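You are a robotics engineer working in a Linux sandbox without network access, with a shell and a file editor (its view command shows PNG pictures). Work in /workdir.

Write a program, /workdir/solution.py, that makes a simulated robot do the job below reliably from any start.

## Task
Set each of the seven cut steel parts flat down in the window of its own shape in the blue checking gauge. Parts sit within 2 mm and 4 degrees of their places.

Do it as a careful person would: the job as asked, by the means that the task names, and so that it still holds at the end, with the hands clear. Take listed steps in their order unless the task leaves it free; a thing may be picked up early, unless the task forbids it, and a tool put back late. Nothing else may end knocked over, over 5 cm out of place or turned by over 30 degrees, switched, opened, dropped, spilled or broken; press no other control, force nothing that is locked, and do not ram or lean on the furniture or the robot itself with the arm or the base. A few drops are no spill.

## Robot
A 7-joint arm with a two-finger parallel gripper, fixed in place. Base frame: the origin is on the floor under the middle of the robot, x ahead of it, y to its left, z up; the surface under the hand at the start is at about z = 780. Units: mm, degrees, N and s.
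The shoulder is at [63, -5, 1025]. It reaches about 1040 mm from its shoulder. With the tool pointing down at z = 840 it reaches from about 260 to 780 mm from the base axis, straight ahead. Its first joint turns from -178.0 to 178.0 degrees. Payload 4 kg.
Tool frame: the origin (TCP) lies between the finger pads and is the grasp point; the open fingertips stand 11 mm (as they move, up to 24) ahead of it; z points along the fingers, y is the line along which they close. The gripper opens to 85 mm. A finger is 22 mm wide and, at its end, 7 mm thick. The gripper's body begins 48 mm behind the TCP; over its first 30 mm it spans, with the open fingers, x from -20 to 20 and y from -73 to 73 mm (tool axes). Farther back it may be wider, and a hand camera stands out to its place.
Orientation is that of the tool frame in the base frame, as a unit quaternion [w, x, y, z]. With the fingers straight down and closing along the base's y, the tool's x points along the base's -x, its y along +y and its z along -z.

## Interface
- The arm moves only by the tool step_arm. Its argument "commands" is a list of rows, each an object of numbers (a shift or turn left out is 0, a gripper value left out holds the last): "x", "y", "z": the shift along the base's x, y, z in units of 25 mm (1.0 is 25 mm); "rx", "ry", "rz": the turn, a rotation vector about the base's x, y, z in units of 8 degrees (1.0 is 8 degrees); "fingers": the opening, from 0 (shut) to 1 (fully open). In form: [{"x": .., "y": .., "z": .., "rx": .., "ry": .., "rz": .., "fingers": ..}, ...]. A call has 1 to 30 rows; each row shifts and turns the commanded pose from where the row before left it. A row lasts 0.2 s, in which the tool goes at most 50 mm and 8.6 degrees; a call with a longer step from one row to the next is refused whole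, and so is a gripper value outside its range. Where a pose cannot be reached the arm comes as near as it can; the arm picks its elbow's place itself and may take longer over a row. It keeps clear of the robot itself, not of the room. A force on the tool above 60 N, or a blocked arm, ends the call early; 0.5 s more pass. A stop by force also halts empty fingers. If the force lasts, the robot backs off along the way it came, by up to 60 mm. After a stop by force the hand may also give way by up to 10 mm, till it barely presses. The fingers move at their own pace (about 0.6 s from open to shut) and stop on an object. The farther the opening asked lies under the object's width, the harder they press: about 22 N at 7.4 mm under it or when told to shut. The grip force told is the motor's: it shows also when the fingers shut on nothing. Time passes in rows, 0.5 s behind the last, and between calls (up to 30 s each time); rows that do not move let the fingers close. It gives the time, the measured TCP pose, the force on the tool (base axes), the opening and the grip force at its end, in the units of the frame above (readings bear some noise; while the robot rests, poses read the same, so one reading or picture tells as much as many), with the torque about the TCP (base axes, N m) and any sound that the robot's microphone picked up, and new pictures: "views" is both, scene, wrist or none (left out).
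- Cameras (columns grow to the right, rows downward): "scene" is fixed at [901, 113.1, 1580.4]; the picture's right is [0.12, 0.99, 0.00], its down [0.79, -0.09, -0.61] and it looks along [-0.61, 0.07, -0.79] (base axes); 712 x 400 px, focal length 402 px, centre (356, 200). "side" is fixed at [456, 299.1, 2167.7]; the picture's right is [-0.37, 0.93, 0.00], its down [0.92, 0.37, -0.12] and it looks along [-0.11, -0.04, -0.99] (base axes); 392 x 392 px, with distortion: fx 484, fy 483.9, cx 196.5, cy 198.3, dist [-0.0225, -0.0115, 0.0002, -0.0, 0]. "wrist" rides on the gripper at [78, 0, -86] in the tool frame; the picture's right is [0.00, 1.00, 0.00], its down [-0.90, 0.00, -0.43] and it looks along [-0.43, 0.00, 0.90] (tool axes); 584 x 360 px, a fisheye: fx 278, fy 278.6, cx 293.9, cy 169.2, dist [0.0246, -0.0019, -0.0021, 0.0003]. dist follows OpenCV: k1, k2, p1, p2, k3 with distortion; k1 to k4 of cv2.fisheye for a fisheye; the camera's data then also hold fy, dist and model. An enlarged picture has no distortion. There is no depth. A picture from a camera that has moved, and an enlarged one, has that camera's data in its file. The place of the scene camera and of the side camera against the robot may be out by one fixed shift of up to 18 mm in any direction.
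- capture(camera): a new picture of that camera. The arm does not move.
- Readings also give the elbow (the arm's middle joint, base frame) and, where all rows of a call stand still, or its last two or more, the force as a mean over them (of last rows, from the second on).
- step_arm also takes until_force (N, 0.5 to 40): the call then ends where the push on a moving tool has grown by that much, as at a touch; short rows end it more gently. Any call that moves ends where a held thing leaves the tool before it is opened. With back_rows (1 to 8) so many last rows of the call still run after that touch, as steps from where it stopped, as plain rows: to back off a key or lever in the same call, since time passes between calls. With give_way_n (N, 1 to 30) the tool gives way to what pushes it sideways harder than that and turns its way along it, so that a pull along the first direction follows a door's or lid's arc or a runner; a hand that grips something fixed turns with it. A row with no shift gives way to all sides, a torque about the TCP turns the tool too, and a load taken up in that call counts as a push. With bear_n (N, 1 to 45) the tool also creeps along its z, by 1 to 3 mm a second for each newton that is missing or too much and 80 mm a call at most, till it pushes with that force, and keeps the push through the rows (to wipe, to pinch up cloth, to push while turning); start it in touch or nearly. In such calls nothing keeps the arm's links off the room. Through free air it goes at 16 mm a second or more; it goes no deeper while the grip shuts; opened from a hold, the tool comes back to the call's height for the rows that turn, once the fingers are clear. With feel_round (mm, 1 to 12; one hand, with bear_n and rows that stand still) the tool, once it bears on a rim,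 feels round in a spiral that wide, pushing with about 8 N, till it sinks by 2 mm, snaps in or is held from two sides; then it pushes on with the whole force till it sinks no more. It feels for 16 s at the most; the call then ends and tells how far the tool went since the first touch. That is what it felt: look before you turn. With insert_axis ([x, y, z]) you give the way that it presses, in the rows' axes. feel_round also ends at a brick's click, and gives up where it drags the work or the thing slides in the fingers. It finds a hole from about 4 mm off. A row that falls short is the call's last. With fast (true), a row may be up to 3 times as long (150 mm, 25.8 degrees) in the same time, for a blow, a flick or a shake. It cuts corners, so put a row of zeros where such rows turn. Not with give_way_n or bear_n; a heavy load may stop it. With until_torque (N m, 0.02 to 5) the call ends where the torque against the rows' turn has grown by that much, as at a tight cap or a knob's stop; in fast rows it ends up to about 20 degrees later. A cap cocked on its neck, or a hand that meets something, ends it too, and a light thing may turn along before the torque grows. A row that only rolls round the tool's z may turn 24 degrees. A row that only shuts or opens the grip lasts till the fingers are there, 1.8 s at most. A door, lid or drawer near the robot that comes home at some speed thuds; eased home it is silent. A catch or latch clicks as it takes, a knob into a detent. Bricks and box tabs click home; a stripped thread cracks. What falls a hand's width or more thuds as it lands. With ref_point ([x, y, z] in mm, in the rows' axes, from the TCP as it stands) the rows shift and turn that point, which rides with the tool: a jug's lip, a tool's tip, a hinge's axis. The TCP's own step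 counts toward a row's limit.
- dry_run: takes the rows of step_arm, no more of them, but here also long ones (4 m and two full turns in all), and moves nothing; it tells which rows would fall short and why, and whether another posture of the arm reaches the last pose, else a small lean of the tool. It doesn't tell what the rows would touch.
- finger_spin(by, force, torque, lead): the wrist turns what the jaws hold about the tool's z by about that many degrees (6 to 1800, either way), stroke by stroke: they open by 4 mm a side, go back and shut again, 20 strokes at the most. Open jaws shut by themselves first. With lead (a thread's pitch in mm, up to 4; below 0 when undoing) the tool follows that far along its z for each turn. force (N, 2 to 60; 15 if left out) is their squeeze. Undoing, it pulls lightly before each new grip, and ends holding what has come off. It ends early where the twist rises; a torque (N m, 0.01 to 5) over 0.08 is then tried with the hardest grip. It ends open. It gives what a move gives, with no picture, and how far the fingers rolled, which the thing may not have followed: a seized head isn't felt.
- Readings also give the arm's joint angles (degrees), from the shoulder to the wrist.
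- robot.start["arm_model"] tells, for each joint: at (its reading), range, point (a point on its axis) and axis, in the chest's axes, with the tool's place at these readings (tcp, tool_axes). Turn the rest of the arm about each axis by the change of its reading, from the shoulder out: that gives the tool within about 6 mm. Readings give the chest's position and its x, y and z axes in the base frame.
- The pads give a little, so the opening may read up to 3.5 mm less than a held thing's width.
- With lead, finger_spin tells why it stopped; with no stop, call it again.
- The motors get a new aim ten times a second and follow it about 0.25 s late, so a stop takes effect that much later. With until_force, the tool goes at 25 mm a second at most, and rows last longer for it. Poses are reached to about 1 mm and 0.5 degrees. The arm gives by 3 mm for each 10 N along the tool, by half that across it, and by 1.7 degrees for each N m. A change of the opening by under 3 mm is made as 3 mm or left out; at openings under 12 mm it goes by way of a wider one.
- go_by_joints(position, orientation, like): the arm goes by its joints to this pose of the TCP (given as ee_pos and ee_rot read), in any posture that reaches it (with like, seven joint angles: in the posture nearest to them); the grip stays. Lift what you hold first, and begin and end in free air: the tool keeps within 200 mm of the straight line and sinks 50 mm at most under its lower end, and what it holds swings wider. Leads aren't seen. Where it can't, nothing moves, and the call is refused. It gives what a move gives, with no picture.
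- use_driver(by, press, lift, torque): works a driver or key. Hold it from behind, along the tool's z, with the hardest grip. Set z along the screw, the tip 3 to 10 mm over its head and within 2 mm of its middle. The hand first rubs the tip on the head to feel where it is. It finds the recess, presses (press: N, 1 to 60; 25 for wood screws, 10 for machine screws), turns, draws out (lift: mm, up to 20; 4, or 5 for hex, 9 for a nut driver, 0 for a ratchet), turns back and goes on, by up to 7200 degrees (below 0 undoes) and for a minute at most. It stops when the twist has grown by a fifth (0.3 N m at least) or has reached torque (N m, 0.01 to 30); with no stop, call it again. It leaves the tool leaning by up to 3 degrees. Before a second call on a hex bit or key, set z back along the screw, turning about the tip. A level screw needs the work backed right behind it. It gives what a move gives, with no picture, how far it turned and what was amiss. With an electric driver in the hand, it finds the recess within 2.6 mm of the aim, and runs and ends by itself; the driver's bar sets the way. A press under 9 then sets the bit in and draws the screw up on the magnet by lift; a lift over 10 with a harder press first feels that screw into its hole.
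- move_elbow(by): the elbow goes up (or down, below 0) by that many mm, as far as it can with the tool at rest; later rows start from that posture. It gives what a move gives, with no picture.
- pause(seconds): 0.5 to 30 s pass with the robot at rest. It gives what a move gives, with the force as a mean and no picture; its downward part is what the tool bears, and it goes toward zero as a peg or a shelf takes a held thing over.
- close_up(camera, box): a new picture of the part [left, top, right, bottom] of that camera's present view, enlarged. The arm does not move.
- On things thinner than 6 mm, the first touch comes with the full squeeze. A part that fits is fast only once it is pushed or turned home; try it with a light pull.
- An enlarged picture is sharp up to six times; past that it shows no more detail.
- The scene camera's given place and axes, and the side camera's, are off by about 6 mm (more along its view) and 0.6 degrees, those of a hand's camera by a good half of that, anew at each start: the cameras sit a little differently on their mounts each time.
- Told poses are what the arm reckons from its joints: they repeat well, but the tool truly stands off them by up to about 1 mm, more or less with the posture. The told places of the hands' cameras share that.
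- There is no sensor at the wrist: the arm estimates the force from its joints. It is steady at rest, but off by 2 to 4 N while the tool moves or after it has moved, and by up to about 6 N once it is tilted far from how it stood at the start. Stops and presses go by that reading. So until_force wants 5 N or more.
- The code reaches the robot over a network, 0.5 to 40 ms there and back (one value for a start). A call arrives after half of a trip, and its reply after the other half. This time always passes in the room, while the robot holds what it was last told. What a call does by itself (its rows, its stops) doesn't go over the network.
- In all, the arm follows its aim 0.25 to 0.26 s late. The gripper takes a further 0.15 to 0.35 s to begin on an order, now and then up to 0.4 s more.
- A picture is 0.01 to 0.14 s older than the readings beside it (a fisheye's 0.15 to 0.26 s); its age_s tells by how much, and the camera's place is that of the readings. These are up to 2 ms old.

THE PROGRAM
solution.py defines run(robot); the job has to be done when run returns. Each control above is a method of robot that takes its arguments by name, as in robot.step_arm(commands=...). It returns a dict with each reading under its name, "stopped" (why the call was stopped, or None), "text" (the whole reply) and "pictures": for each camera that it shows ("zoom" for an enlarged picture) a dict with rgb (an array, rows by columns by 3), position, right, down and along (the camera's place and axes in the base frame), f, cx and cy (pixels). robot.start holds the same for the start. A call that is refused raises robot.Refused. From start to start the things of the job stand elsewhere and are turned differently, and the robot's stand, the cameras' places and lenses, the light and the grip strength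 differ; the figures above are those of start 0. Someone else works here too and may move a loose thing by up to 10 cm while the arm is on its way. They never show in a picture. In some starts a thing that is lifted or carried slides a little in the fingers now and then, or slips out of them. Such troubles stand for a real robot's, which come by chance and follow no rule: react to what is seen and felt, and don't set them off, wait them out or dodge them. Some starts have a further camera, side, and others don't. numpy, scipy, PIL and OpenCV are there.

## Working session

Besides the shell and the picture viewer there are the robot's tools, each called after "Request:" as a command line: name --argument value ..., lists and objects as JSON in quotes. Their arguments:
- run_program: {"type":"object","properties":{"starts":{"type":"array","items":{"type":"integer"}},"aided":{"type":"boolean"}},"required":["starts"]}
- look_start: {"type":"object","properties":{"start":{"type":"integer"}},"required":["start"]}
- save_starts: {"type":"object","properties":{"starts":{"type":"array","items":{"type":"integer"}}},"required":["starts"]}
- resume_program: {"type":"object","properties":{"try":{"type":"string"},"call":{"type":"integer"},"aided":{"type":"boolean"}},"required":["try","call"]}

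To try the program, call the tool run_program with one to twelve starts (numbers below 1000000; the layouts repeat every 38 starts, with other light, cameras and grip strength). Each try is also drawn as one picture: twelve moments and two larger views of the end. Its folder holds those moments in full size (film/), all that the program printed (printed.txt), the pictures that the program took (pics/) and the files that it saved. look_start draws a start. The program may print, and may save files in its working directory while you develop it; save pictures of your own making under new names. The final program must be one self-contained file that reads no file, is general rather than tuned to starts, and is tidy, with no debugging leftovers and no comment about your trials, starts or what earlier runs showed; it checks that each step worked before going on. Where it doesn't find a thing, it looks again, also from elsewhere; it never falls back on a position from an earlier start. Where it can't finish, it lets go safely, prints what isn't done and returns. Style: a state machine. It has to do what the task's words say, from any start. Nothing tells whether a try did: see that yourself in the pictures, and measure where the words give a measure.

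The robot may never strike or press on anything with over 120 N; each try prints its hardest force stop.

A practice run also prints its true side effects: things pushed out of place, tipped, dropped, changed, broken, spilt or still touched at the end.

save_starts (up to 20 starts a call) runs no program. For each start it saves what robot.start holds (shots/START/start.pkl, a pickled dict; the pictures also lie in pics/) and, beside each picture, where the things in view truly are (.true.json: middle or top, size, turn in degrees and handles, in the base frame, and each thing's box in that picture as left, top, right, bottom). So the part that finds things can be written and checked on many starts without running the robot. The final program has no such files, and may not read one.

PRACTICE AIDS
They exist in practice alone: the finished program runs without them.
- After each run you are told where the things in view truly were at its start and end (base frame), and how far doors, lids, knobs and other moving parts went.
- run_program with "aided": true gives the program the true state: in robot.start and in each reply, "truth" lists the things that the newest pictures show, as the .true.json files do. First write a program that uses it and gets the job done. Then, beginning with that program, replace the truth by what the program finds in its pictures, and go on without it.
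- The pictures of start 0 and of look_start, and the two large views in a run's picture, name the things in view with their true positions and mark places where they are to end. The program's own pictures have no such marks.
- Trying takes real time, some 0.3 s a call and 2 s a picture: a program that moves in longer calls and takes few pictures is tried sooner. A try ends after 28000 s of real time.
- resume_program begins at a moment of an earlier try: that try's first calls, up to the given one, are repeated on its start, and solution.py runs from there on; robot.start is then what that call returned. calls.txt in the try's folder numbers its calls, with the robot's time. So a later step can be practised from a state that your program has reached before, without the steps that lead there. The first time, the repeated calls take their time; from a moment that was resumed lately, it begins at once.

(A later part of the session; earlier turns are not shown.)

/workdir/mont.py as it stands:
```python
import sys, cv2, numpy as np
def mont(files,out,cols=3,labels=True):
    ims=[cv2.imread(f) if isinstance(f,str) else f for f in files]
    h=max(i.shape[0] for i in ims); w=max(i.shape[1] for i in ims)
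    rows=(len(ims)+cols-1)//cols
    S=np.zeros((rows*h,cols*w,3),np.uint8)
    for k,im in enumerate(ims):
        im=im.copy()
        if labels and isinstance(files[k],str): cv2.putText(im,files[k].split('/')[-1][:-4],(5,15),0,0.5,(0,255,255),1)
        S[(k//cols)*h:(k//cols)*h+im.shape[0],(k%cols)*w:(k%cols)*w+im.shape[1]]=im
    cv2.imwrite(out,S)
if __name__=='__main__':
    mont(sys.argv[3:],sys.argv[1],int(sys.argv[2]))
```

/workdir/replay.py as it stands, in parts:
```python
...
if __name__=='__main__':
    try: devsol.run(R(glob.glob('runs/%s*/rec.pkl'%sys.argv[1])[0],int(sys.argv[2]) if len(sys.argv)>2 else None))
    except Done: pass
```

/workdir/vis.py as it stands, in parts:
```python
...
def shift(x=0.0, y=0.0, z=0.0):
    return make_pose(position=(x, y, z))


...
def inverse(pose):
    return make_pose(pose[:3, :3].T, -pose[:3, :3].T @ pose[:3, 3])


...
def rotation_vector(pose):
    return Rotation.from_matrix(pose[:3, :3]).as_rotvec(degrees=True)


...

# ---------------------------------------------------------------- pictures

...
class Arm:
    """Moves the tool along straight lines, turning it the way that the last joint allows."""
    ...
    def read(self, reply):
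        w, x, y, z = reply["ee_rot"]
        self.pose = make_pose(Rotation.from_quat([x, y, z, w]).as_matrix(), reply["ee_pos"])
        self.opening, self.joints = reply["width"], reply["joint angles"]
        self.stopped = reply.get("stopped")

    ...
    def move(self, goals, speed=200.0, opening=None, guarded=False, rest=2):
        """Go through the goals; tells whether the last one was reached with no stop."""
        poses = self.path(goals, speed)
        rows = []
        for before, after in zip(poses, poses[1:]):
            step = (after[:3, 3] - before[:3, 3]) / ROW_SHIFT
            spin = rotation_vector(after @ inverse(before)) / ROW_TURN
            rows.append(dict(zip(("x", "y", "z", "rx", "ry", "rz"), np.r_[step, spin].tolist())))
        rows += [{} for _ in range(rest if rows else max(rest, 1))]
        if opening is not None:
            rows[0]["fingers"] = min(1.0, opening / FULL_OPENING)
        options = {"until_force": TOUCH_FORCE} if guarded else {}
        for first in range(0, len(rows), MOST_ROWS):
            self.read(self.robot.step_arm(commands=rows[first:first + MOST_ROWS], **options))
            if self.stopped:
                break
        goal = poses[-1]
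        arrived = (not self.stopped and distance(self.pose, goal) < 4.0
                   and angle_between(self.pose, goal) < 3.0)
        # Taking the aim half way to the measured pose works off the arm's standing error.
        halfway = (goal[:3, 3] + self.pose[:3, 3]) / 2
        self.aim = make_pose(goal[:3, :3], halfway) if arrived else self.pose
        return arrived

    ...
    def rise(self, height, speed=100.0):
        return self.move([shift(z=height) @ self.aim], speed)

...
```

```bash
cd /workdir; ls runs/008*; cut -c1-170 runs/008*/printed.txt | head -190
```

```text
calls.txt
film
film.png
pics
printed.txt
rec.pkl
solution.py
== find_gauge  
   #1 capture
   #2 step_arm n=23 t=5 pos [390.2, 248.1, 1025.8] j [39, 6, 3, 107, -1, 53, 1] w 85.1 F [-0.6, 0.5, 0.4] 
   #3 close_up
== measure_gauge  
   #4 step_arm n=16 t=9 pos [326.4, 294.4, 1006.7] j [62, 7, -2, 111, 26, 54, -119] w 85.1 F [-2.1, -0.7, -0.9] 
   #5 close_up
   #6 step_arm n=14 t=12 pos [402.1, 325.5, 1020.5] j [46, 26, -3, 79, 9, 79, -40] w 85.1 F [-1.6, -0.3, 0.1] 
   #7 close_up
   #8 step_arm n=14 t=16 pos [351.8, 213.3, 998.0] j [37, -5, 14, 129, -26, 33, 66] w 85.1 F [-0.6, -0.5, 0.4] 
   #9 close_up
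   #10 step_arm n=12 t=19 pos [480.4, 289.2, 1010.8] j [34, 41, 14, 57, -19, 99, 96] w 85.1 F [-1.3, -1.7, 0.2] 
   #11 close_up
      blue (409.5 298.1 795.1 yaw 135.1 tilt 0.3) sup 0.98 vis 0.97
      blue (411.8 291.7 795.6 yaw 135.0 tilt 0.2) sup 1.00 vis 1.00
      blue (410.5 295.3 793.7 yaw 135.1 tilt 0.2) sup 1.00 vis 1.00
      blue (407.4 299.9 796.2 yaw 135.1 tilt 0.3) sup 1.00 vis 1.00
      blue (401.1 296.9 795.4 yaw 135.0 tilt 0.4) sup 0.98 vis 0.96
      calib [ 1.32  4.73 -3.16] [-0.27 -0.01  0.2 ] (406.0 293.6 799.0 yaw 134.9 tilt 0.0) misfit 0.24
      blue (364.4 400.1 799.0 yaw 135.0 tilt 0.0) sup 1.00 vis 1.00
      blue (511.6 250.6 799.0 yaw 134.8 tilt 0.0) sup 0.76 vis 1.00
      blue (419.0 345.8 799.0 yaw -45.2 tilt 0.0) sup 1.00 vis 1.00
      blue (463.5 359.2 799.0 yaw -0.1 tilt 0.0) sup 0.00 vis 1.00
      blue (375.0 262.5 799.0 yaw 44.9 tilt 0.0) sup 1.00 vis 1.00
      blue (452.7 201.4 799.0 yaw 25.0 tilt 0.0) sup 0.59 vis 1.00
      blue (442.7 194.6 799.0 yaw -155.1 tilt 0.0) sup 1.00 vis 1.00
      blue (367.8 252.7 799.0 yaw -135.2 tilt 0.0) sup 0.57 vis 1.00
      blue (307.3 330.5 799.0 yaw 14.7 tilt 0.0) sup 1.00 vis 1.00
      blue (307.3 330.5 799.0 yaw -165.3 tilt 0.0) sup 1.00 vis 1.00
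      blue (464.1 297.7 799.0 yaw -60.1 tilt 0.0) sup 1.00 vis 1.00
      blue (552.8 306.3 799.0 yaw -136.1 tilt 0.0) sup 0.24 vis 1.00
      blue (512.8 251.7 799.0 yaw -45.2 tilt 0.0) sup 1.00 vis 1.00
      blue (547.0 260.4 799.0 yaw 134.9 tilt 0.0) sup 0.00 vis 1.00
== choose  
== search lug 
   #12 step_arm n=12 t=23 pos [187.9, 453.6, 972.8] j [102, 18, 36, 105, -17, 46, 16] w 85.1 F [-1.3, 0.5, -0.1] 
   #13 close_up
      found gusset (113.3 463.0 808.2 yaw 20.5 tilt 2.6) sup 0.94 vis 1.00 0.1s
      found tee (279.2 494.7 808.6 yaw -49.2 tilt 4.3) sup 0.95 vis 1.00 0.1s
      found link (185.3 404.3 811.8 yaw 131.9 tilt 5.2) sup 0.86 vis 1.00 0.1s
      found fork (190.3 559.8 803.3 yaw 0.1 tilt 2.3) sup 0.94 vis 1.00 0.1s
   #14 step_arm n=1 t=25 pos [187.9, 453.5, 972.8] j [102, 18, 36, 105, -17, 46, 16] w 85.1 F [-1.2, 0.5, -0.1] 
   #15 go_by_joints n=0 t=29 pos [563.2, 80.2, 971.5] j [24, 22, 22, 97, -12, 48, 11] w 85.1 F [-1.6, 1.4, 0.2] 
   #16 step_arm n=4 t=30 pos [563.4, 81.8, 971.7] j [25, 22, 22, 97, -12, 48, 10] w 85.1 F [-1.6, 0.8, 0.3] 
   #17 close_up
      found lug (558.3 123.7 800.8 yaw -144.3 tilt 7.2) sup 0.92 vis 1.00 0.1s
      found angle (562.6 5.7 806.4 yaw 154.2 tilt 0.8) sup 0.96 vis 1.00 0.1s
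      found flange (630.8 66.8 809.9 yaw 125.9 tilt 11.0) sup 0.93 vis 1.00 0.1s
== inspect lug 
   #18 step_arm n=6 t=33 pos [510.8, 112.5, 880.2] j [26, 24, 16, 114, -15, 28, 14] w 85.1 F [-1.8, -0.1, -0.1] 
   #19 close_up
      fit lug (558.7 123.5 805.6 yaw -144.0 tilt 7.4) sup 0.95 vis 1.00
      fit angle (562.8 5.9 806.4 yaw 153.9 tilt 1.2) sup 0.91 vis 0.86
      fit flange (631.0 67.1 807.1 yaw 124.4 tilt 0.7) sup 0.94 vis 1.00
== plan lug 
== approach lug grip ((0, -4, 0, 46), 180) lean 0 open 60
   #20 step_arm n=20 t=38 pos [554.4, 122.3, 847.1] j [0, 38, -16, 96, 6, 43, 109] w 59.9 F [-2.1, 0.6, 0.5] 
   #21 close_up
      fit lug (558.4 122.7 804.9 yaw -143.5 tilt 0.9) sup 0.98 vis 1.00
== grip lug 
   #22 step_arm n=8 t=40 pos [556.3, 126.2, 815.7] j [6, 42, -12, 92, 10, 46, 104] w 59.9 F [-1.8, -0.2, 1.5] 
   #23 step_arm n=5 t=42 pos [556.4, 126.1, 815.8] j [6, 42, -12, 92, 10, 46, 104] w 46.1 F [-1.8, -0.1, 1.5] 
== lift lug 
   #24 step_arm n=6 t=44 pos [556.3, 125.7, 860.0] j [5, 38, -14, 89, 10, 53, 105] w 46.1 F [-0.4, 0.8, -3.1] 
   #25 close_up
      fit lug (558.8 122.2 849.1 yaw -143.5 tilt 0.4) sup 0.87 vis 0.99
== carry lug 
   #26 step_arm n=20 t=46 pos [423.6, 321.6, 859.8] j [44, 35, 3, 95, -1, 50, 28] w 0.0 F [-1.9, 0.1, 0.0] stopped in row 13: the held thing left the tool; the commanded 
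== dropped lug 
The lug has slipped from the fingers.
== recover lug 
   #27 step_arm n=4 t=48 pos [423.4, 321.7, 880.0] j [44, 33, 3, 94, -1, 53, 28] w 0.0 F [-1.5, 0.2, 0.1] 
== choose lug 
== inspect lug 
   #28 step_arm n=9 t=50 pos [386.3, 285.7, 880.0] j [48, 21, 9, 119, -8, 26, 8] w 84.8 F [-0.8, 1.0, 0.1] 
   #29 close_up
      fit lug (421.8 320.4 802.0 yaw 158.8 tilt 1.0) sup 0.13 vis 1.00
      found lug (456.6 268.4 826.0 yaw 171.5 tilt 9.4) sup 0.90 vis 1.00 0.1s
== plan lug 
== approach lug grip ((0, -4, 0, 46), 180) lean 0 open 60
   #30 step_arm n=11 t=54 pos [463.0, 268.5, 867.6] j [24, 37, -7, 90, -5, 58, 54] w 59.6 F [0.2, -0.3, 1.6] 
   #31 close_up
      fit lug (457.0 268.1 824.2 yaw 171.7 tilt 7.7) sup 0.95 vis 1.00
== grip lug 
   #32 step_arm n=8 t=56 pos [458.4, 271.2, 834.3] j [26, 38, -6, 95, -5, 48, 55] w 59.6 F [-1.1, 0.1, 1.1] 
   #33 step_arm n=5 t=58 pos [458.8, 271.2, 834.4] j [26, 38, -6, 95, -5, 48, 55] w 46.1 F [-0.8, 0.1, 1.2] 
== lift lug 
   #34 step_arm n=5 t=59 pos [458.8, 271.6, 863.1] j [26, 36, -6, 94, -5, 52, 54] w 46.1 F [-1.6, -0.5, -2.5] 
   #35 close_up
      fit lug (456.7 267.7 850.6 yaw 171.5 tilt 7.5) sup 0.95 vis 1.00
== carry lug 
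   #36 step_arm n=12 t=62 pos [367.9, 404.1, 861.1] j [58, 37, 8, 90, -5, 52, -3] w 46.1 F [-2.5, 0.3, -3.2] 
== line_up lug 
   #37 close_up
      fit lug (363.9 400.4 848.6 yaw 134.9 tilt 0.5) sup 0.92 vis 1.00
      blue (405.8 293.5 799.0 yaw 134.9 tilt 0.1) sup 1.00 vis 0.27
   #38 step_arm n=7 t=64 pos [367.7, 403.5, 840.1] j [58, 39, 8, 92, -6, 49, -3] w 46.1 F [-1.2, 0.2, -3.1] 
   #39 close_up
      fit lug (363.8 399.9 827.8 yaw 135.0 tilt 0.4) sup 0.94 vis 1.00
      blue (405.6 293.5 798.7 yaw 134.9 tilt 0.1) sup 1.00 vis 0.20
== insert lug 
   #40 step_arm n=14 t=68 pos [368.0, 403.7, 825.2] j [58, 40, 8, 92, -6, 47, -3] w 46.1 F [-1.4, 0.4, -2.0] stopped in row 14: the force on the tool changed by as much a
   #41 close_up
      fit lug (364.1 400.1 812.8 yaw 134.8 tilt 0.2) sup 0.90 vis 1.00
== release lug 
   #42 step_arm n=5 t=70 pos [368.1, 403.9, 825.2] j [58, 40, 8, 92, -6, 47, -3] w 54.7 F [-1.5, 0.2, 0.2] 
   #43 step_arm n=7 t=71 pos [367.9, 403.9, 870.1] j [58, 36, 8, 90, -5, 53, -4] w 54.7 F [0.3, 0.2, -0.8] 
   #44 close_up
      fit lug (364.3 400.4 812.7 yaw 135.0 tilt 0.5) sup 0.98 vis 1.00
The lug is in its window.
== choose lug 
== inspect fork 
   #45 step_arm n=10 t=74 pos [178.4, 512.7, 880.0] j [76, 30, -2, 102, 2, 33, -2] w 85.1 F [-1.0, 0.7, 0.5] 
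   #46 close_up
      fit gusset (112.0 462.5 807.2 yaw 20.0 tilt 1.8) sup 1.00 vis 0.45
      fit tee (277.8 495.9 808.9 yaw -49.3 tilt 2.7) sup 0.99 vis 0.87
      fit link (184.7 406.3 810.3 yaw 132.4 tilt 2.7) sup 0.87 vis 0.18
      fit fork (189.9 559.2 805.2 yaw -0.5 tilt 2.8) sup 0.95 vis 1.00
== plan fork 
== approach fork grip ((0, 1, 0, 46), 0) lean 0 open 60
   #47 step_arm n=8 t=76 pos [191.7, 559.3, 846.4] j [72, 47, -6, 73, 2, 60, 13] w 60.5 F [-1.2, -0.7, 0.3] 
   #48 close_up
      fit fork (189.7 559.1 804.9 yaw -0.5 tilt 0.2) sup 0.97 vis 1.00
== grip fork 
   #49 step_arm n=8 t=79 pos [189.8, 560.4, 814.5] j [74, 49, -4, 76, 4, 55, 10] w 60.5 F [-1.9, -1.0, 1.0] 
   #50 step_arm n=5 t=80 pos [189.9, 560.4, 814.6] j [74, 49, -4, 76, 4, 55, 10] w 46.1 F [-1.9, -0.9, 1.2] 
== lift fork 
   #51 step_arm n=6 t=82 pos [189.9, 560.7, 858.8] j [74, 46, -5, 74, 4, 61, 10] w 46.1 F [-0.1, -0.5, -4.2] 
   #52 close_up
      fit fork (189.4 559.3 848.9 yaw -0.5 tilt 0.2) sup 0.93 vis 0.99
== carry fork 
   #53 step_arm n=26 t=87 pos [472.2, 292.8, 858.1] j [38, 37, 5, 90, -4, 53, 19] w 35.6 F [-0.7, 0.5, 0.5] stopped in row 21: the held thing left the tool; the commanded
== dropped fork 
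The fork has slipped from the fingers.
== recover fork 
   #54 step_arm n=4 t=88 pos [472.4, 292.8, 880.5] j [38, 36, 5, 89, -4, 56, 18] w 0.0 F [-1.8, -0.8, 0.6] 
== choose fork 
== inspect fork 
   #55 step_arm n=7 t=90 pos [431.5, 264.0, 880.0] j [41, 23, 8, 115, -7, 28, 7] w 85.1 F [-0.6, 0.9, 0.9] 
   #56 close_up
      fit fork (470.0 291.4 798.0 yaw -35.8 tilt 3.2) sup 0.16 vis 1.00
      found fork (430.8 329.9 821.1 yaw -33.8 tilt 0.5) sup 0.97 vis 1.00 0.1s
== plan fork 
== approach fork grip ((0, 1, 0, 46), 0) lean 0 open 60
   #57 step_arm n=9 t=93 pos [431.8, 330.6, 862.6] j [43, 36, 2, 91, -2, 53, 17] w 60.5 F [-2.4, 0.1, 2.1] 
   #58 close_up
      fit fork (429.6 329.9 819.1 yaw -34.0 tilt 0.4) sup 0.96 vis 1.00
== grip fork 
   #59 step_arm n=8 t=95 pos [430.5, 330.8, 829.3] j [43, 39, 2, 93, -2, 48, 16] w 60.5 F [-0.9, -0.3, 0.4] 
   #60 step_arm n=5 t=97 pos [430.6, 330.7, 829.2] j [43, 39, 2, 93, -2, 48, 16] w 46.1 F [-1.1, -0.3, 0.5] 
== lift fork 
   #61 step_arm n=5 t=98 pos [430.4, 330.6, 859.0] j [43, 36, 2, 92, -2, 52, 16] w 46.1 F [-0.4, -0.1, -2.4] 
   #62 close_up
      fit fork (429.2 329.8 848.5 yaw -33.9 tilt 0.1) sup 0.90 vis 1.00
== carry fork 
   #63 step_arm n=9 t=101 pos [514.7, 252.3, 859.1] j [32, 39, 6, 86, -5, 55, 20] w 46.1 F [-1.4, 0.8, -1.8] 
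== line_up fork 
   #64 close_up
      fit fork (513.3 251.8 848.6 yaw -45.1 tilt 0.1) sup 0.92 vis 1.00
      blue (405.9 293.7 798.9 yaw 134.9 tilt 0.1) sup 1.00 vis 0.31
   #65 step_arm n=7 t=103 pos [513.7, 252.8, 838.5] j [32, 41, 6, 88, -5, 52, 20] w 46.1 F [-1.6, 0.4, -2.9] 
   #66 close_up
      fit fork (512.4 252.2 828.1 yaw -45.2 tilt 0.2) sup 0.95 vis 1.00
      blue (405.8 293.9 798.8 yaw 134.9 tilt 0.1) sup 1.00 vis 0.25
== insert fork 
   #67 step_arm n=14 t=106 pos [514.5, 252.7, 823.3] j [32, 42, 6, 88, -5, 50, 20] w 46.1 F [-0.8, -0.4, -2.7] stopped in row 14: the force on the tool changed by as much
   #68 close_up
      fit fork (513.2 252.1 812.9 yaw -45.3 tilt 0.2) sup 0.95 vis 1.00
== release fork 
   #69 step_arm n=5 t=108 pos [514.5, 252.7, 823.3] j [32, 42, 6, 88, -5, 50, 20] w 54.7 F [-0.7, -0.4, -0.1] 
   #70 step_arm n=7 t=110 pos [514.0, 252.4, 868.3] j [32, 38, 6, 86, -5, 56, 20] w 54.7 F [-1.0, 0.3, -0.1] 
   #71 close_up
      fit fork (513.4 252.3 812.9 yaw -45.2 tilt 0.3) sup 0.96 vis 1.00
The fork is in its window.
== choose fork 
== inspect flange 
   #72 step_arm n=11 t=113 pos [582.8, 61.8, 879.7] j [16, 30, 14, 102, -13, 34, 12] w 85.1 F [-1.9, 1.3, 0.0] 
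   #73 close_up
      fit angle (563.6 6.3 809.2 yaw 154.1 tilt 3.8) sup 0.95 vis 0.65
      fit flange (631.5 67.2 806.3 yaw 124.4 tilt 1.3) sup 0.90 vis 1.00
== plan flange 
== approach flange grip ((0, 0, 0, 42), 180) lean 0 open 56
   #74 step_arm n=11 t=116 pos [631.2, 69.1, 848.8] j [12, 46, 9, 74, -6, 60, 32] w 56.3 F [-2.3, -0.8, 0.4] 
   #75 close_up
      fit flange (631.4 66.8 805.2 yaw 124.2 tilt 0.2) sup 0.96 vis 1.00
== grip flange 
   #76 step_arm n=8 t=118 pos [631.1, 66.7, 815.9] j [11, 49, 8, 76, -7, 56, 33] w 56.3 F [-0.6, -0.4, 1.7] 
   #77 step_arm n=5 t=120 pos [631.1, 66.6, 815.9] j [11, 49, 8, 76, -7, 56, 33] w 41.9 F [-2.2, -0.7, 2.1] 
== lift flange 
   #78 step_arm n=6 t=122 pos [631.6, 66.2, 858.8] j [11, 46, 8, 73, -6, 62, 32] w 41.9 F [-0.6, 0.5, -3.8] 
```

```bash
cd /workdir && cat > ev.sh <<'EOF'
#!/bin/bash
# short event list of a run
grep -v -E "^   #[0-9]+ (close_up|capture)|      blue" /workdir/runs/$1*/printed.txt | grep -E -A1 "^== (dropped|put_aside|search|check_all|recover)|^The|^Put|^There|^Not|^All|found|!!|refused|Traceback" | grep -v "^--" | cut -c1-150
EOF
chmod +x ev.sh; grep -E "^(The|Put|There|Not|All|== (search|check_all|put_aside))|left the tool|found|!!" runs/008*/printed.txt | cut -c1-110
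```

```text
== search lug 
      found gusset (113.3 463.0 808.2 yaw 20.5 tilt 2.6) sup 0.94 vis 1.00 0.1s
      found tee (279.2 494.7 808.6 yaw -49.2 tilt 4.3) sup 0.95 vis 1.00 0.1s
      found link (185.3 404.3 811.8 yaw 131.9 tilt 5.2) sup 0.86 vis 1.00 0.1s
      found fork (190.3 559.8 803.3 yaw 0.1 tilt 2.3) sup 0.94 vis 1.00 0.1s
      found lug (558.3 123.7 800.8 yaw -144.3 tilt 7.2) sup 0.92 vis 1.00 0.1s
      found angle (562.6 5.7 806.4 yaw 154.2 tilt 0.8) sup 0.96 vis 1.00 0.1s
      found flange (630.8 66.8 809.9 yaw 125.9 tilt 11.0) sup 0.93 vis 1.00 0.1s
   #26 step_arm n=20 t=46 pos [423.6, 321.6, 859.8] j [44, 35, 3, 95, -1, 50, 28] w 0.0 F [-1.9, 0.1, 0.0] sto
The lug has slipped from the fingers.
      found lug (456.6 268.4 826.0 yaw 171.5 tilt 9.4) sup 0.90 vis 1.00 0.1s
The lug is in its window.
   #53 step_arm n=26 t=87 pos [472.2, 292.8, 858.1] j [38, 37, 5, 90, -4, 53, 19] w 35.6 F [-0.7, 0.5, 0.5] st
The fork has slipped from the fingers.
      found fork (430.8 329.9 821.1 yaw -33.8 tilt 0.5) sup 0.97 vis 1.00 0.1s
The fork is in its window.
The flange is in its window.
The gusset is in its window.
   #112 step_arm n=6 t=173 pos [276.5, 493.3, 858.9] j [68, 41, 4, 82, -4, 57, -23] w 0.0 F [-1.2, -0.5, 0.4] 
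The tee has slipped from the fingers.
The tee has not gone into its window.
The tee has not gone into its window.
The tee is in its window.
The angle is in its window.
      found link (464.7 298.1 848.5 yaw -60.1 tilt 1.2) sup 0.84 vis 0.83 0.4s
      found link (463.9 297.9 812.8 yaw -60.6 tilt 0.7) sup 0.85 vis 0.83 0.5s
The link is in its window.
== check_all link 
      found lug (363.5 400.5 850.6 yaw 134.8 tilt 0.5) sup 0.84 vis 1.00 0.5s
      found lug (364.4 400.4 851.1 yaw 134.8 tilt 0.4) sup 0.83 vis 1.00 0.5s
The lug is in its window.
The gusset is in its window.
The angle is in its window.
== check_all angle 
The angle is in its window.
The gusset is in its window.
      found lug (364.1 400.2 848.2 yaw 135.0 tilt 0.2) sup 0.84 vis 0.99 0.5s
      found lug (364.2 400.4 849.1 yaw 134.9 tilt 0.3) sup 0.85 vis 0.99 0.5s
The lug is in its window.
== check_all lug 
All seven parts are in the gauge.
```

View /workdir/runs/008_start0/film.png

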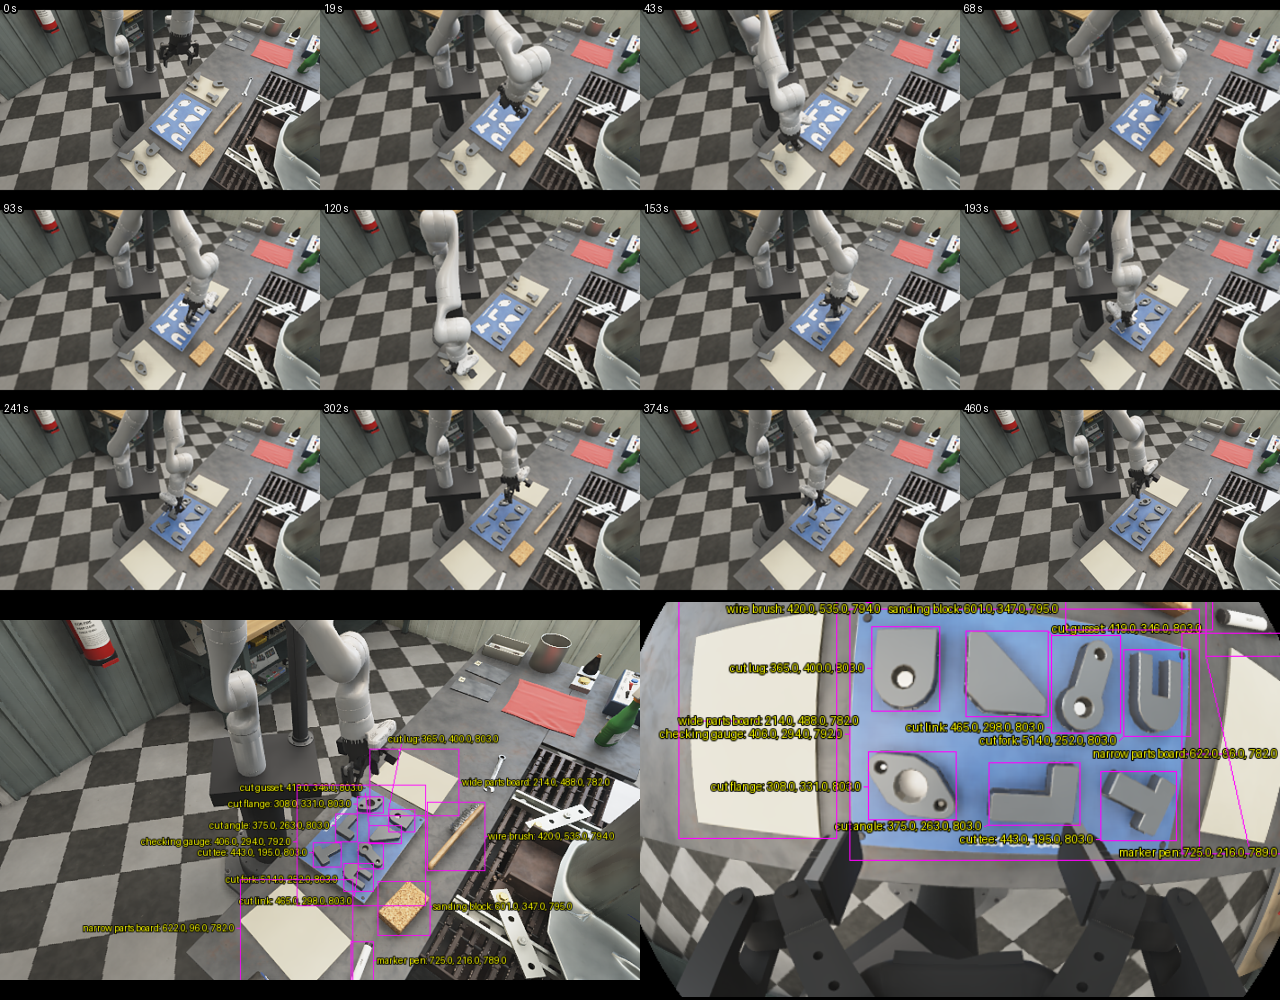

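```bash
cd /workdir && awk '/^== choose gusset/{f=1} f' runs/008*/printed.txt | head -120 | grep -v close_up | cut -c1-150
```

```text
== choose gusset 
== inspect tee 
   #106 step_arm n=9 t=165 pos [258.0, 452.2, 881.1] j [63, 27, -4, 108, 4, 30, -4] w 85.1 F [-0.2, 0.6, 0.8] 
      fit tee (279.9 495.3 806.9 yaw -49.9 tilt 4.8) sup 0.94 vis 1.00
      fit link (185.3 403.6 807.3 yaw 130.3 tilt 1.8) sup 0.95 vis 0.60
== plan tee 
== approach tee grip ((0, -4, 0, 22), 0) lean 0 open 36
   #108 step_arm n=10 t=168 pos [280.2, 494.0, 851.5] j [65, 44, 1, 78, -4, 62, -22] w 36.4 F [-0.9, 0.0, 0.4] 
      fit tee (279.9 495.5 805.0 yaw -49.9 tilt 0.2) sup 0.96 vis 1.00
== grip tee 
   #110 step_arm n=8 t=170 pos [277.3, 492.7, 817.4] j [67, 44, 3, 85, -2, 51, -24] w 36.4 F [-2.2, -1.3, 0.8] 
   #111 step_arm n=5 t=172 pos [277.3, 492.7, 817.4] j [68, 44, 3, 85, -2, 51, -24] w 22.0 F [-2.3, -1.5, 1.0] 
== lift tee 
   #112 step_arm n=6 t=173 pos [276.5, 493.3, 858.9] j [68, 41, 4, 82, -4, 57, -23] w 0.0 F [-1.2, -0.5, 0.4] stopped in row 5: the held thing left th
== dropped tee 
The tee has slipped from the fingers.
== recover tee 
   #113 step_arm n=4 t=174 pos [276.5, 493.2, 880.3] j [68, 40, 4, 81, -3, 60, -23] w 0.0 F [-0.4, -0.9, 0.2] 
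== choose tee 
== inspect tee 
   #114 step_arm n=9 t=177 pos [259.8, 452.5, 879.7] j [64, 27, -3, 107, 4, 31, -3] w 85.1 F [-0.9, 0.7, 0.8] 
      fit tee (279.0 495.7 806.5 yaw -50.8 tilt 5.1) sup 0.93 vis 1.00
      fit link (185.0 403.8 806.8 yaw 130.0 tilt 1.8) sup 0.96 vis 0.59
== plan tee 
== approach tee grip ((0, -4, 0, 22), 0) lean 0 open 36
   #116 step_arm n=11 t=180 pos [279.2, 495.4, 850.8] j [66, 45, 3, 77, -5, 63, -22] w 36.4 F [-2.2, -0.7, 1.2] 
      fit tee (279.0 495.7 804.9 yaw -50.8 tilt 0.2) sup 0.98 vis 1.00
== grip tee 
   #118 step_arm n=8 t=182 pos [275.2, 493.1, 817.9] j [68, 44, 4, 85, -4, 50, -24] w 36.4 F [-1.0, -0.5, 1.5] 
   #119 step_arm n=5 t=184 pos [275.3, 493.1, 817.9] j [68, 44, 4, 85, -4, 50, -24] w 22.0 F [-1.2, -0.6, 1.5] 
== lift tee 
   #120 step_arm n=6 t=186 pos [275.7, 493.1, 860.4] j [68, 41, 4, 83, -3, 56, -25] w 22.0 F [-1.4, 0.3, -2.9] 
      fit tee (279.5 497.0 848.9 yaw -51.5 tilt 1.5) sup 0.90 vis 1.00
== carry tee 
   #122 step_arm n=20 t=191 pos [440.4, 198.6, 859.2] j [48, 32, 32, 106, -23, 49, -70] w 22.0 F [-1.3, 0.0, -1.6] 
== line_up tee 
      fit tee (443.0 194.0 847.8 yaw -154.9 tilt 0.1) sup 0.95 vis 1.00
      blue (406.6 294.0 798.8 yaw 134.9 tilt 0.1) sup 1.00 vis 0.23
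   #124 step_arm n=7 t=193 pos [440.8, 200.1, 838.5] j [47, 34, 30, 107, -25, 46, -68] w 22.0 F [-1.1, 0.8, -3.3] 
      fit tee (443.4 195.5 827.1 yaw -154.5 tilt 0.6) sup 0.92 vis 1.00
      blue (406.5 293.9 798.9 yaw 134.9 tilt 0.1) sup 1.00 vis 0.20
   #126 step_arm n=4 t=194 pos [440.9, 199.4, 838.7] j [47, 34, 30, 108, -25, 45, -68] w 22.0 F [-0.3, 0.3, -3.1] 
      fit tee (443.5 194.8 827.3 yaw -154.9 tilt 0.1) sup 0.91 vis 1.00
      blue (406.6 293.9 798.5 yaw 134.9 tilt 0.0) sup 1.00 vis 0.20
== insert tee 
   #128 step_arm n=14 t=196 pos [440.9, 199.6, 832.4] j [47, 34, 30, 108, -26, 44, -68] w 22.0 F [-2.4, 0.2, -0.4] stopped in row 8: the force on the 
      fit tee (443.5 195.0 821.1 yaw -155.0 tilt 0.2) sup 0.93 vis 1.00
The tee has not gone into its window.
   #130 step_arm n=3 t=197 pos [440.8, 199.8, 838.8] j [47, 34, 30, 108, -25, 45, -68] w 22.0 F [-0.6, -0.1, -2.0] 
== line_up tee 
      fit tee (443.4 195.2 827.4 yaw -155.0 tilt 0.2) sup 0.91 vis 1.00
      blue (406.7 293.9 799.0 yaw 134.9 tilt 0.1) sup 1.00 vis 0.20
== insert tee 
   #132 step_arm n=14 t=200 pos [440.5, 199.6, 832.2] j [47, 34, 30, 108, -26, 44, -68] w 22.0 F [-0.4, 0.4, -0.4] stopped in row 9: the force on the 
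      fit tee (443.1 195.0 820.9 yaw -155.1 tilt 0.4) sup 0.92 vis 1.00
The tee has not gone into its window.
   #134 step_arm n=3 t=201 pos [440.8, 199.6, 839.4] j [47, 34, 30, 108, -25, 45, -68] w 22.0 F [-1.5, 0.5, -2.5] 
== line_up tee 
      fit tee (443.4 195.1 828.0 yaw -155.0 tilt 0.4) sup 0.91 vis 1.00
      blue (406.5 293.8 798.7 yaw 134.9 tilt 0.1) sup 1.00 vis 0.20
== insert tee 
   #136 step_arm n=14 t=204 pos [440.9, 199.0, 825.7] j [47, 35, 29, 108, -26, 43, -68] w 22.0 F [-0.2, -0.7, -1.6] stopped in row 13: the force on th
      fit tee (443.5 194.5 814.5 yaw -155.2 tilt 1.4) sup 0.93 vis 1.00
== release tee 
   #138 step_arm n=5 t=206 pos [440.6, 199.7, 826.1] j [46, 35, 29, 108, -26, 43, -67] w 29.5 F [-0.7, 0.6, 1.0] 
   #139 step_arm n=7 t=208 pos [441.1, 199.4, 870.5] j [48, 30, 32, 106, -22, 50, -71] w 29.5 F [-1.4, -0.6, 1.4] 
      fit tee (443.6 195.2 813.0 yaw -155.2 tilt 0.1) sup 0.96 vis 1.00
The tee is in its window.
== choose tee 
== inspect angle 
   #141 step_arm n=2 t=209 pos [440.6, 199.1, 935.3] j [51, 25, 34, 101, -18, 60, -75] w 29.5 F [-0.3, 0.6, 0.0] 
   #142 go_by_joints n=0 t=214 pos [515.0, 6.2, 934.8] j [23, 18, 29, 111, -16, 39, 15] w 29.5 F [-1.1, 0.4, 0.5] 
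   #143 step_arm n=5 t=216 pos [515.9, 6.2, 882.2] j [20, 24, 26, 115, -23, 30, 22] w 85.1 F [-1.7, 0.0, 1.2] 
      fit angle (562.6 5.3 806.9 yaw 153.7 tilt 3.7) sup 0.96 vis 1.00
== plan angle 
== approach angle grip ((-12, 2, 0, 22), 180) lean 0 open 36
   #145 step_arm n=2 t=217 pos [515.5, 6.0, 935.8] j [24, 18, 30, 111, -17, 39, 16] w 85.1 F [-2.5, -0.6, -0.1] 
   #146 go_by_joints n=0 t=220 pos [569.2, -1.8, 934.8] j [6, 30, 11, 88, -7, 59, 70] w 85.1 F [-1.5, -0.4, 0.0] 
   #147 step_arm n=6 t=222 pos [569.5, -2.4, 851.9] j [5, 36, 9, 94, -8, 47, 72] w 36.4 F [-1.3, -1.7, 0.9] 
      fit angle (562.6 4.8 804.9 yaw 154.1 tilt 0.5) sup 0.99 vis 1.00
== grip angle 
   #149 step_arm n=8 t=224 pos [572.7, -2.6, 817.9] j [5, 42, 9, 91, -8, 48, 71] w 36.4 F [-1.2, -0.1, 0.9] 
   #150 step_arm n=5 t=226 pos [572.7, -2.7, 817.9] j [5, 42, 9, 91, -8, 48, 71] w 22.0 F [-1.0, -0.2, 1.0] 
== lift angle 
   #151 step_arm n=6 t=228 pos [572.3, -1.9, 860.5] j [5, 38, 9, 89, -7, 54, 70] w 22.0 F [-1.8, -0.7, -2.9] 
      fit angle (562.1 5.4 846.9 yaw 154.4 tilt 0.6) sup 0.88 vis 1.00
== carry angle 
   #153 step_arm n=20 t=232 pos [365.1, 254.4, 860.7] j [68, 29, 39, 113, -26, 46, -59] w 22.0 F [-1.8, 0.3, -1.7] 
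== line_up angle 
      fit angle (376.2 260.7 849.7 yaw 43.9 tilt 1.8) sup 0.87 vis 1.00
      blue (406.5 293.8 798.6 yaw 134.8 tilt 0.0) sup 1.00 vis 0.33
   #155 step_arm n=7 t=234 pos [365.7, 255.6, 838.7] j [65, 33, 38, 113, -29, 45, -55] w 22.0 F [-1.0, -0.3, -3.0] 
      fit angle (376.1 262.5 826.4 yaw 45.6 tilt 0.8) sup 0.93 vis 1.00
      blue (406.8 293.9 798.6 yaw 134.8 tilt 0.1) sup 1.00 vis 0.25
   #157 step_arm n=4 t=236 pos [364.9, 256.6, 839.7] j [66, 33, 38, 113, -29, 45, -56] w 22.0 F [-1.7, -0.6, -4.0] 
      fit angle (375.5 263.4 827.4 yaw 45.1 tilt 0.3) sup 0.93 vis 1.00
      blue (406.5 293.8 798.6 yaw 134.8 tilt 0.1) sup 1.00 vis 0.26
== insert angle 
   #159 step_arm n=14 t=239 pos [365.0, 255.9, 826.1] j [65, 34, 37, 114, -30, 42, -55] w 22.0 F [-2.0, -0.6, -2.8] stopped in row 13: the force on th
```

```bash
cd /workdir && cat > pic.py <<'EOF'
# pic.py RUN cols scale call numbers... : montage of the zoom pictures of these calls
import sys,pickle,glob,cv2
from mont import mont
st,log=pickle.load(open(glob.glob('runs/%s*/rec.pkl'%sys.argv[1])[0],'rb'))
ims=[]
for k in map(int,sys.argv[4:]):
    n,a,r=log[k-1]
    if not r.get('pictures'): print(k,n,{x:y for x,y in a.items() if x!='commands'},r['text']); continue
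    im=cv2.resize(list(r['pictures'].values())[0]['rgb'][...,::-1],None,fx=float(sys.argv[3]),fy=float(sys.argv[3]),interpolation=cv2.INTER_CUBIC)
    cv2.putText(im,str(k),(5,15),0,0.5,(0,255,255),1); ims.append(im)
if ims: mont(ims,'v/a.png',int(sys.argv[2]))
EOF
python3 pic.py 008 2 1.5 127 128 129 132 136 137 140 159
```

```text
128 step_arm {'until_force': 10.0} clock: 196.2
ee_pos: [440.9, 199.6, 832.4]
ee_rot: [-0.008, 0.844, -0.537, -0.009]
wrist_force: [-2.4, 0.2, -0.4]
ft_torque: [0.01, -0.48, 0.15]
width: 22.0
grasp_force: 21.2
joint angles: [46.9, 34.3, 29.6, 108.1, -25.7, 44.0, -67.7]
elbow: [227.9, 171.2, 1371.0]
joints allow a turn about the tool's z of: [140.0, -330.0]
chest position: [-0.1, 0.0, 1024.9]
chest axes: [[1.0, 0.0, 0.0], [0.0, 1.0, 0.0], [0.0, 0.0, 1.0]]
stopped in row 8: the force on the tool changed by as much as was asked; the commanded pose now lies on the row's line, as far along as the tool got
132 step_arm {'until_force': 10.0} clock: 199.7
ee_pos: [440.5, 199.6, 832.2]
ee_rot: [-0.008, 0.844, -0.537, -0.009]
wrist_force: [-0.4, 0.4, -0.4]
ft_torque: [-0.02, -0.04, -0.03]
width: 22.0
grasp_force: 21.9
joint angles: [46.9, 34.3, 29.5, 108.2, -25.6, 44.0, -67.7]
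elbow: [227.8, 171.1, 1370.9]
joints allow a turn about the tool's z of: [140.0, -330.0]
chest position: [-0.1, 0.0, 1024.9]
chest axes: [[1.0, 0.0, 0.0], [0.0, 1.0, 0.0], [0.0, 0.0, 1.0]]
stopped in row 9: the force on the tool changed by as much as was asked; the commanded pose now lies on the row's line, as far along as the tool got
136 step_arm {'until_force': 10.0} clock: 204.1
ee_pos: [440.9, 199.0, 825.7]
ee_rot: [-0.006, 0.843, -0.537, -0.006]
wrist_force: [-0.2, -0.7, -1.6]
ft_torque: [0.07, -0.17, 0.06]
width: 22.0
grasp_force: 21.7
joint angles: [46.8, 35.0, 29.3, 108.4, -25.8, 42.9, -67.7]
elbow: [231.1, 174.1, 1367.9]
joints allow a turn about the tool's z of: [140.0, -330.0]
chest position: [-0.1, 0.0, 1024.9]
chest axes: [[1.0, 0.0, 0.0], [0.0, 1.0, 0.0], [0.0, 0.0, 1.0]]
stopped in row 13: the force on the tool changed by as much as was asked; the commanded pose now lies on the row's line, as far along as the tool got
159 step_arm {'until_force': 10.0} clock: 238.8
ee_pos: [365.0, 255.9, 826.1]
ee_rot: [0.003, 0.925, -0.381, -0.005]
wrist_force: [-2.0, -0.6, -2.8]
ft_torque: [0.12, -0.21, 0.1]
width: 22.0
grasp_force: 21.1
joint angles: [65.3, 33.9, 36.6, 113.8, -30.0, 42.5, -55.1]
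elbow: [165.9, 213.0, 1372.1]
joints allow a turn about the tool's z of: [150.0, -320.0]
chest position: [-0.1, 0.0, 1024.9]
chest axes: [[1.0, 0.0, 0.0], [0.0, 1.0, 0.0], [0.0, 0.0, 1.0]]
stopped in row 13: the force on the tool changed by as much as was asked; the commanded pose now lies on the row's line, as far along as the tool got
```

View /workdir/v/a.png

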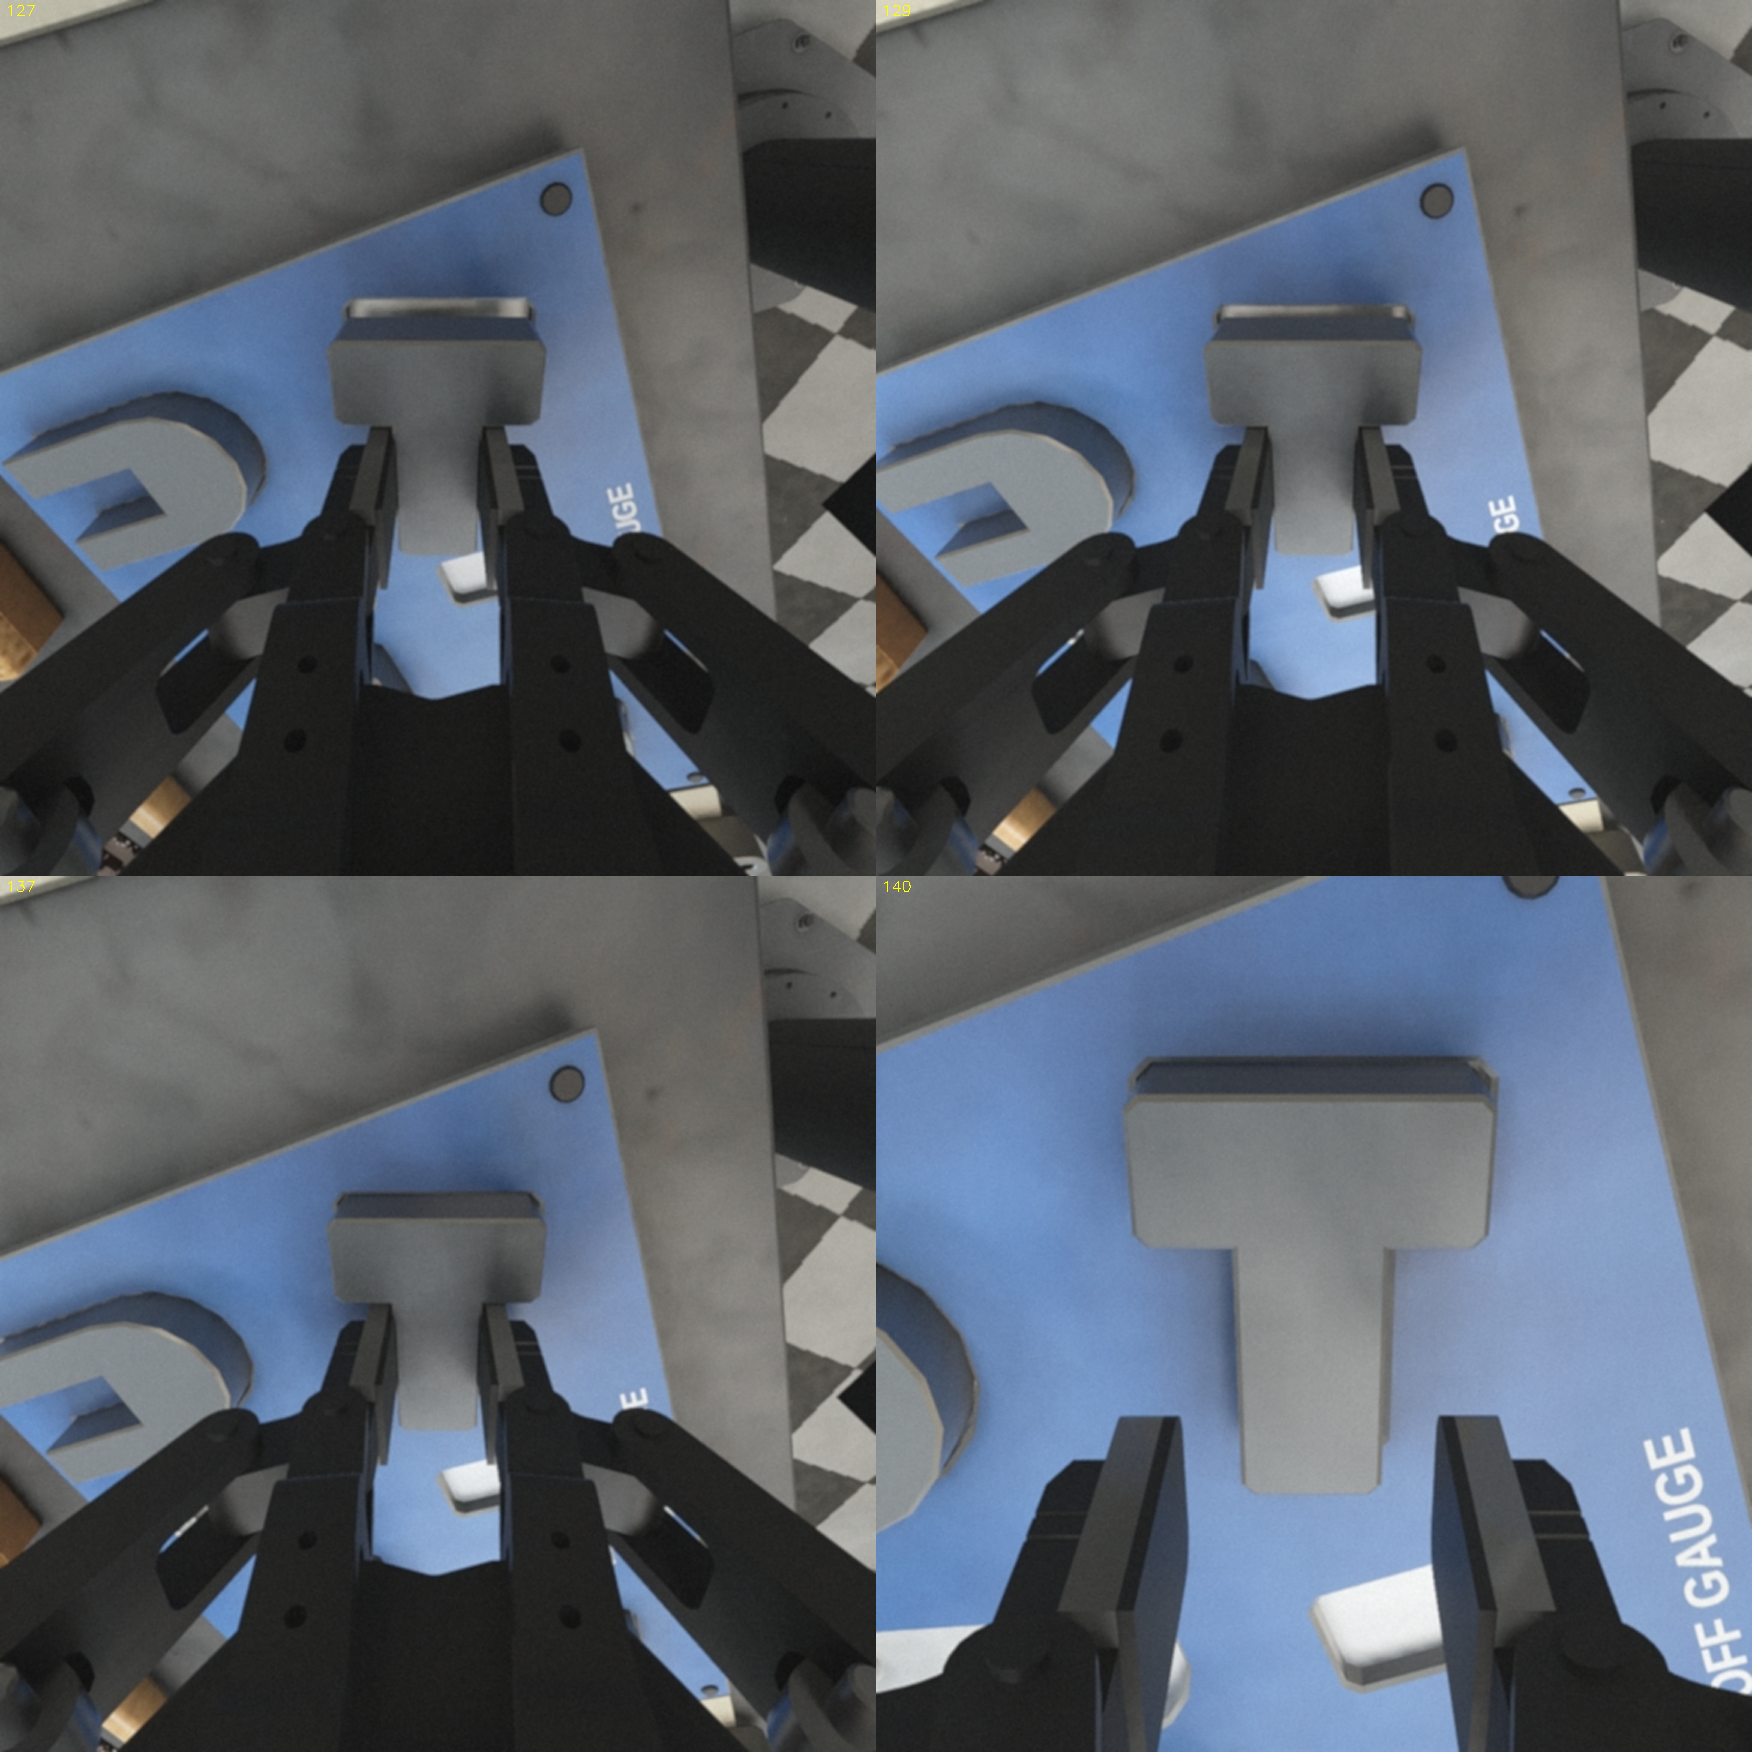

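```bash
cd /workdir && sed -n 125,131p runs/008*/calls.txt; cat vis.py > solution.py; cat >> solution.py <<'EOF'

def run(robot):
    arm=Arm(robot); base=arm.pose.copy(); print(base[:3,3], arm.opening)
    def trial(dx,dy,speed,feel=False):
        off=base[:3,:3]@np.array([dx,dy,0.]); off[2]=0
        h=shift(*off)@base
        arm.move([h],40,rest=1); 
        p0=inverse(base)@arm.pose
        if feel:
            arm.read(robot.step_arm(commands=[{}]*2,bear_n=10,feel_round=3,insert_axis=[0,0,-1])); arm.aim=arm.pose
        else:
            arm.move([shift(z=-21)@arm.aim],speed,guarded=True,rest=0)
        p1=inverse(base)@arm.pose
        print(dx,dy,speed,feel,'from',p0[:3,3].round(1),'to',p1[:3,3].round(1),rotation_vector(p1).round(1),'w',arm.opening,(arm.stopped or '')[:(200 if feel else 18)])
        arm.rise(base[2,3]-arm.pose[2,3],40)
    for sp in (8,20):
        for dx,dy in ((0,0),(0,0),(1,0),(-1,0),(0,1),(0,-1),(2,0),(-2,0),(0,2),(0,-2)):
            trial(dx,dy,sp)
    for dx,dy in ((0,0),(2,0),(-2,0),(0,2),(0,-2)): trial(dx,dy,0,True)
EOF
```

```text
125 192.6 s close_up
126 194.0 s step_arm
127 194.0 s close_up
128 196.2 s step_arm
129 196.2 s close_up
130 197.3 s step_arm
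131 197.3 s close_up
```

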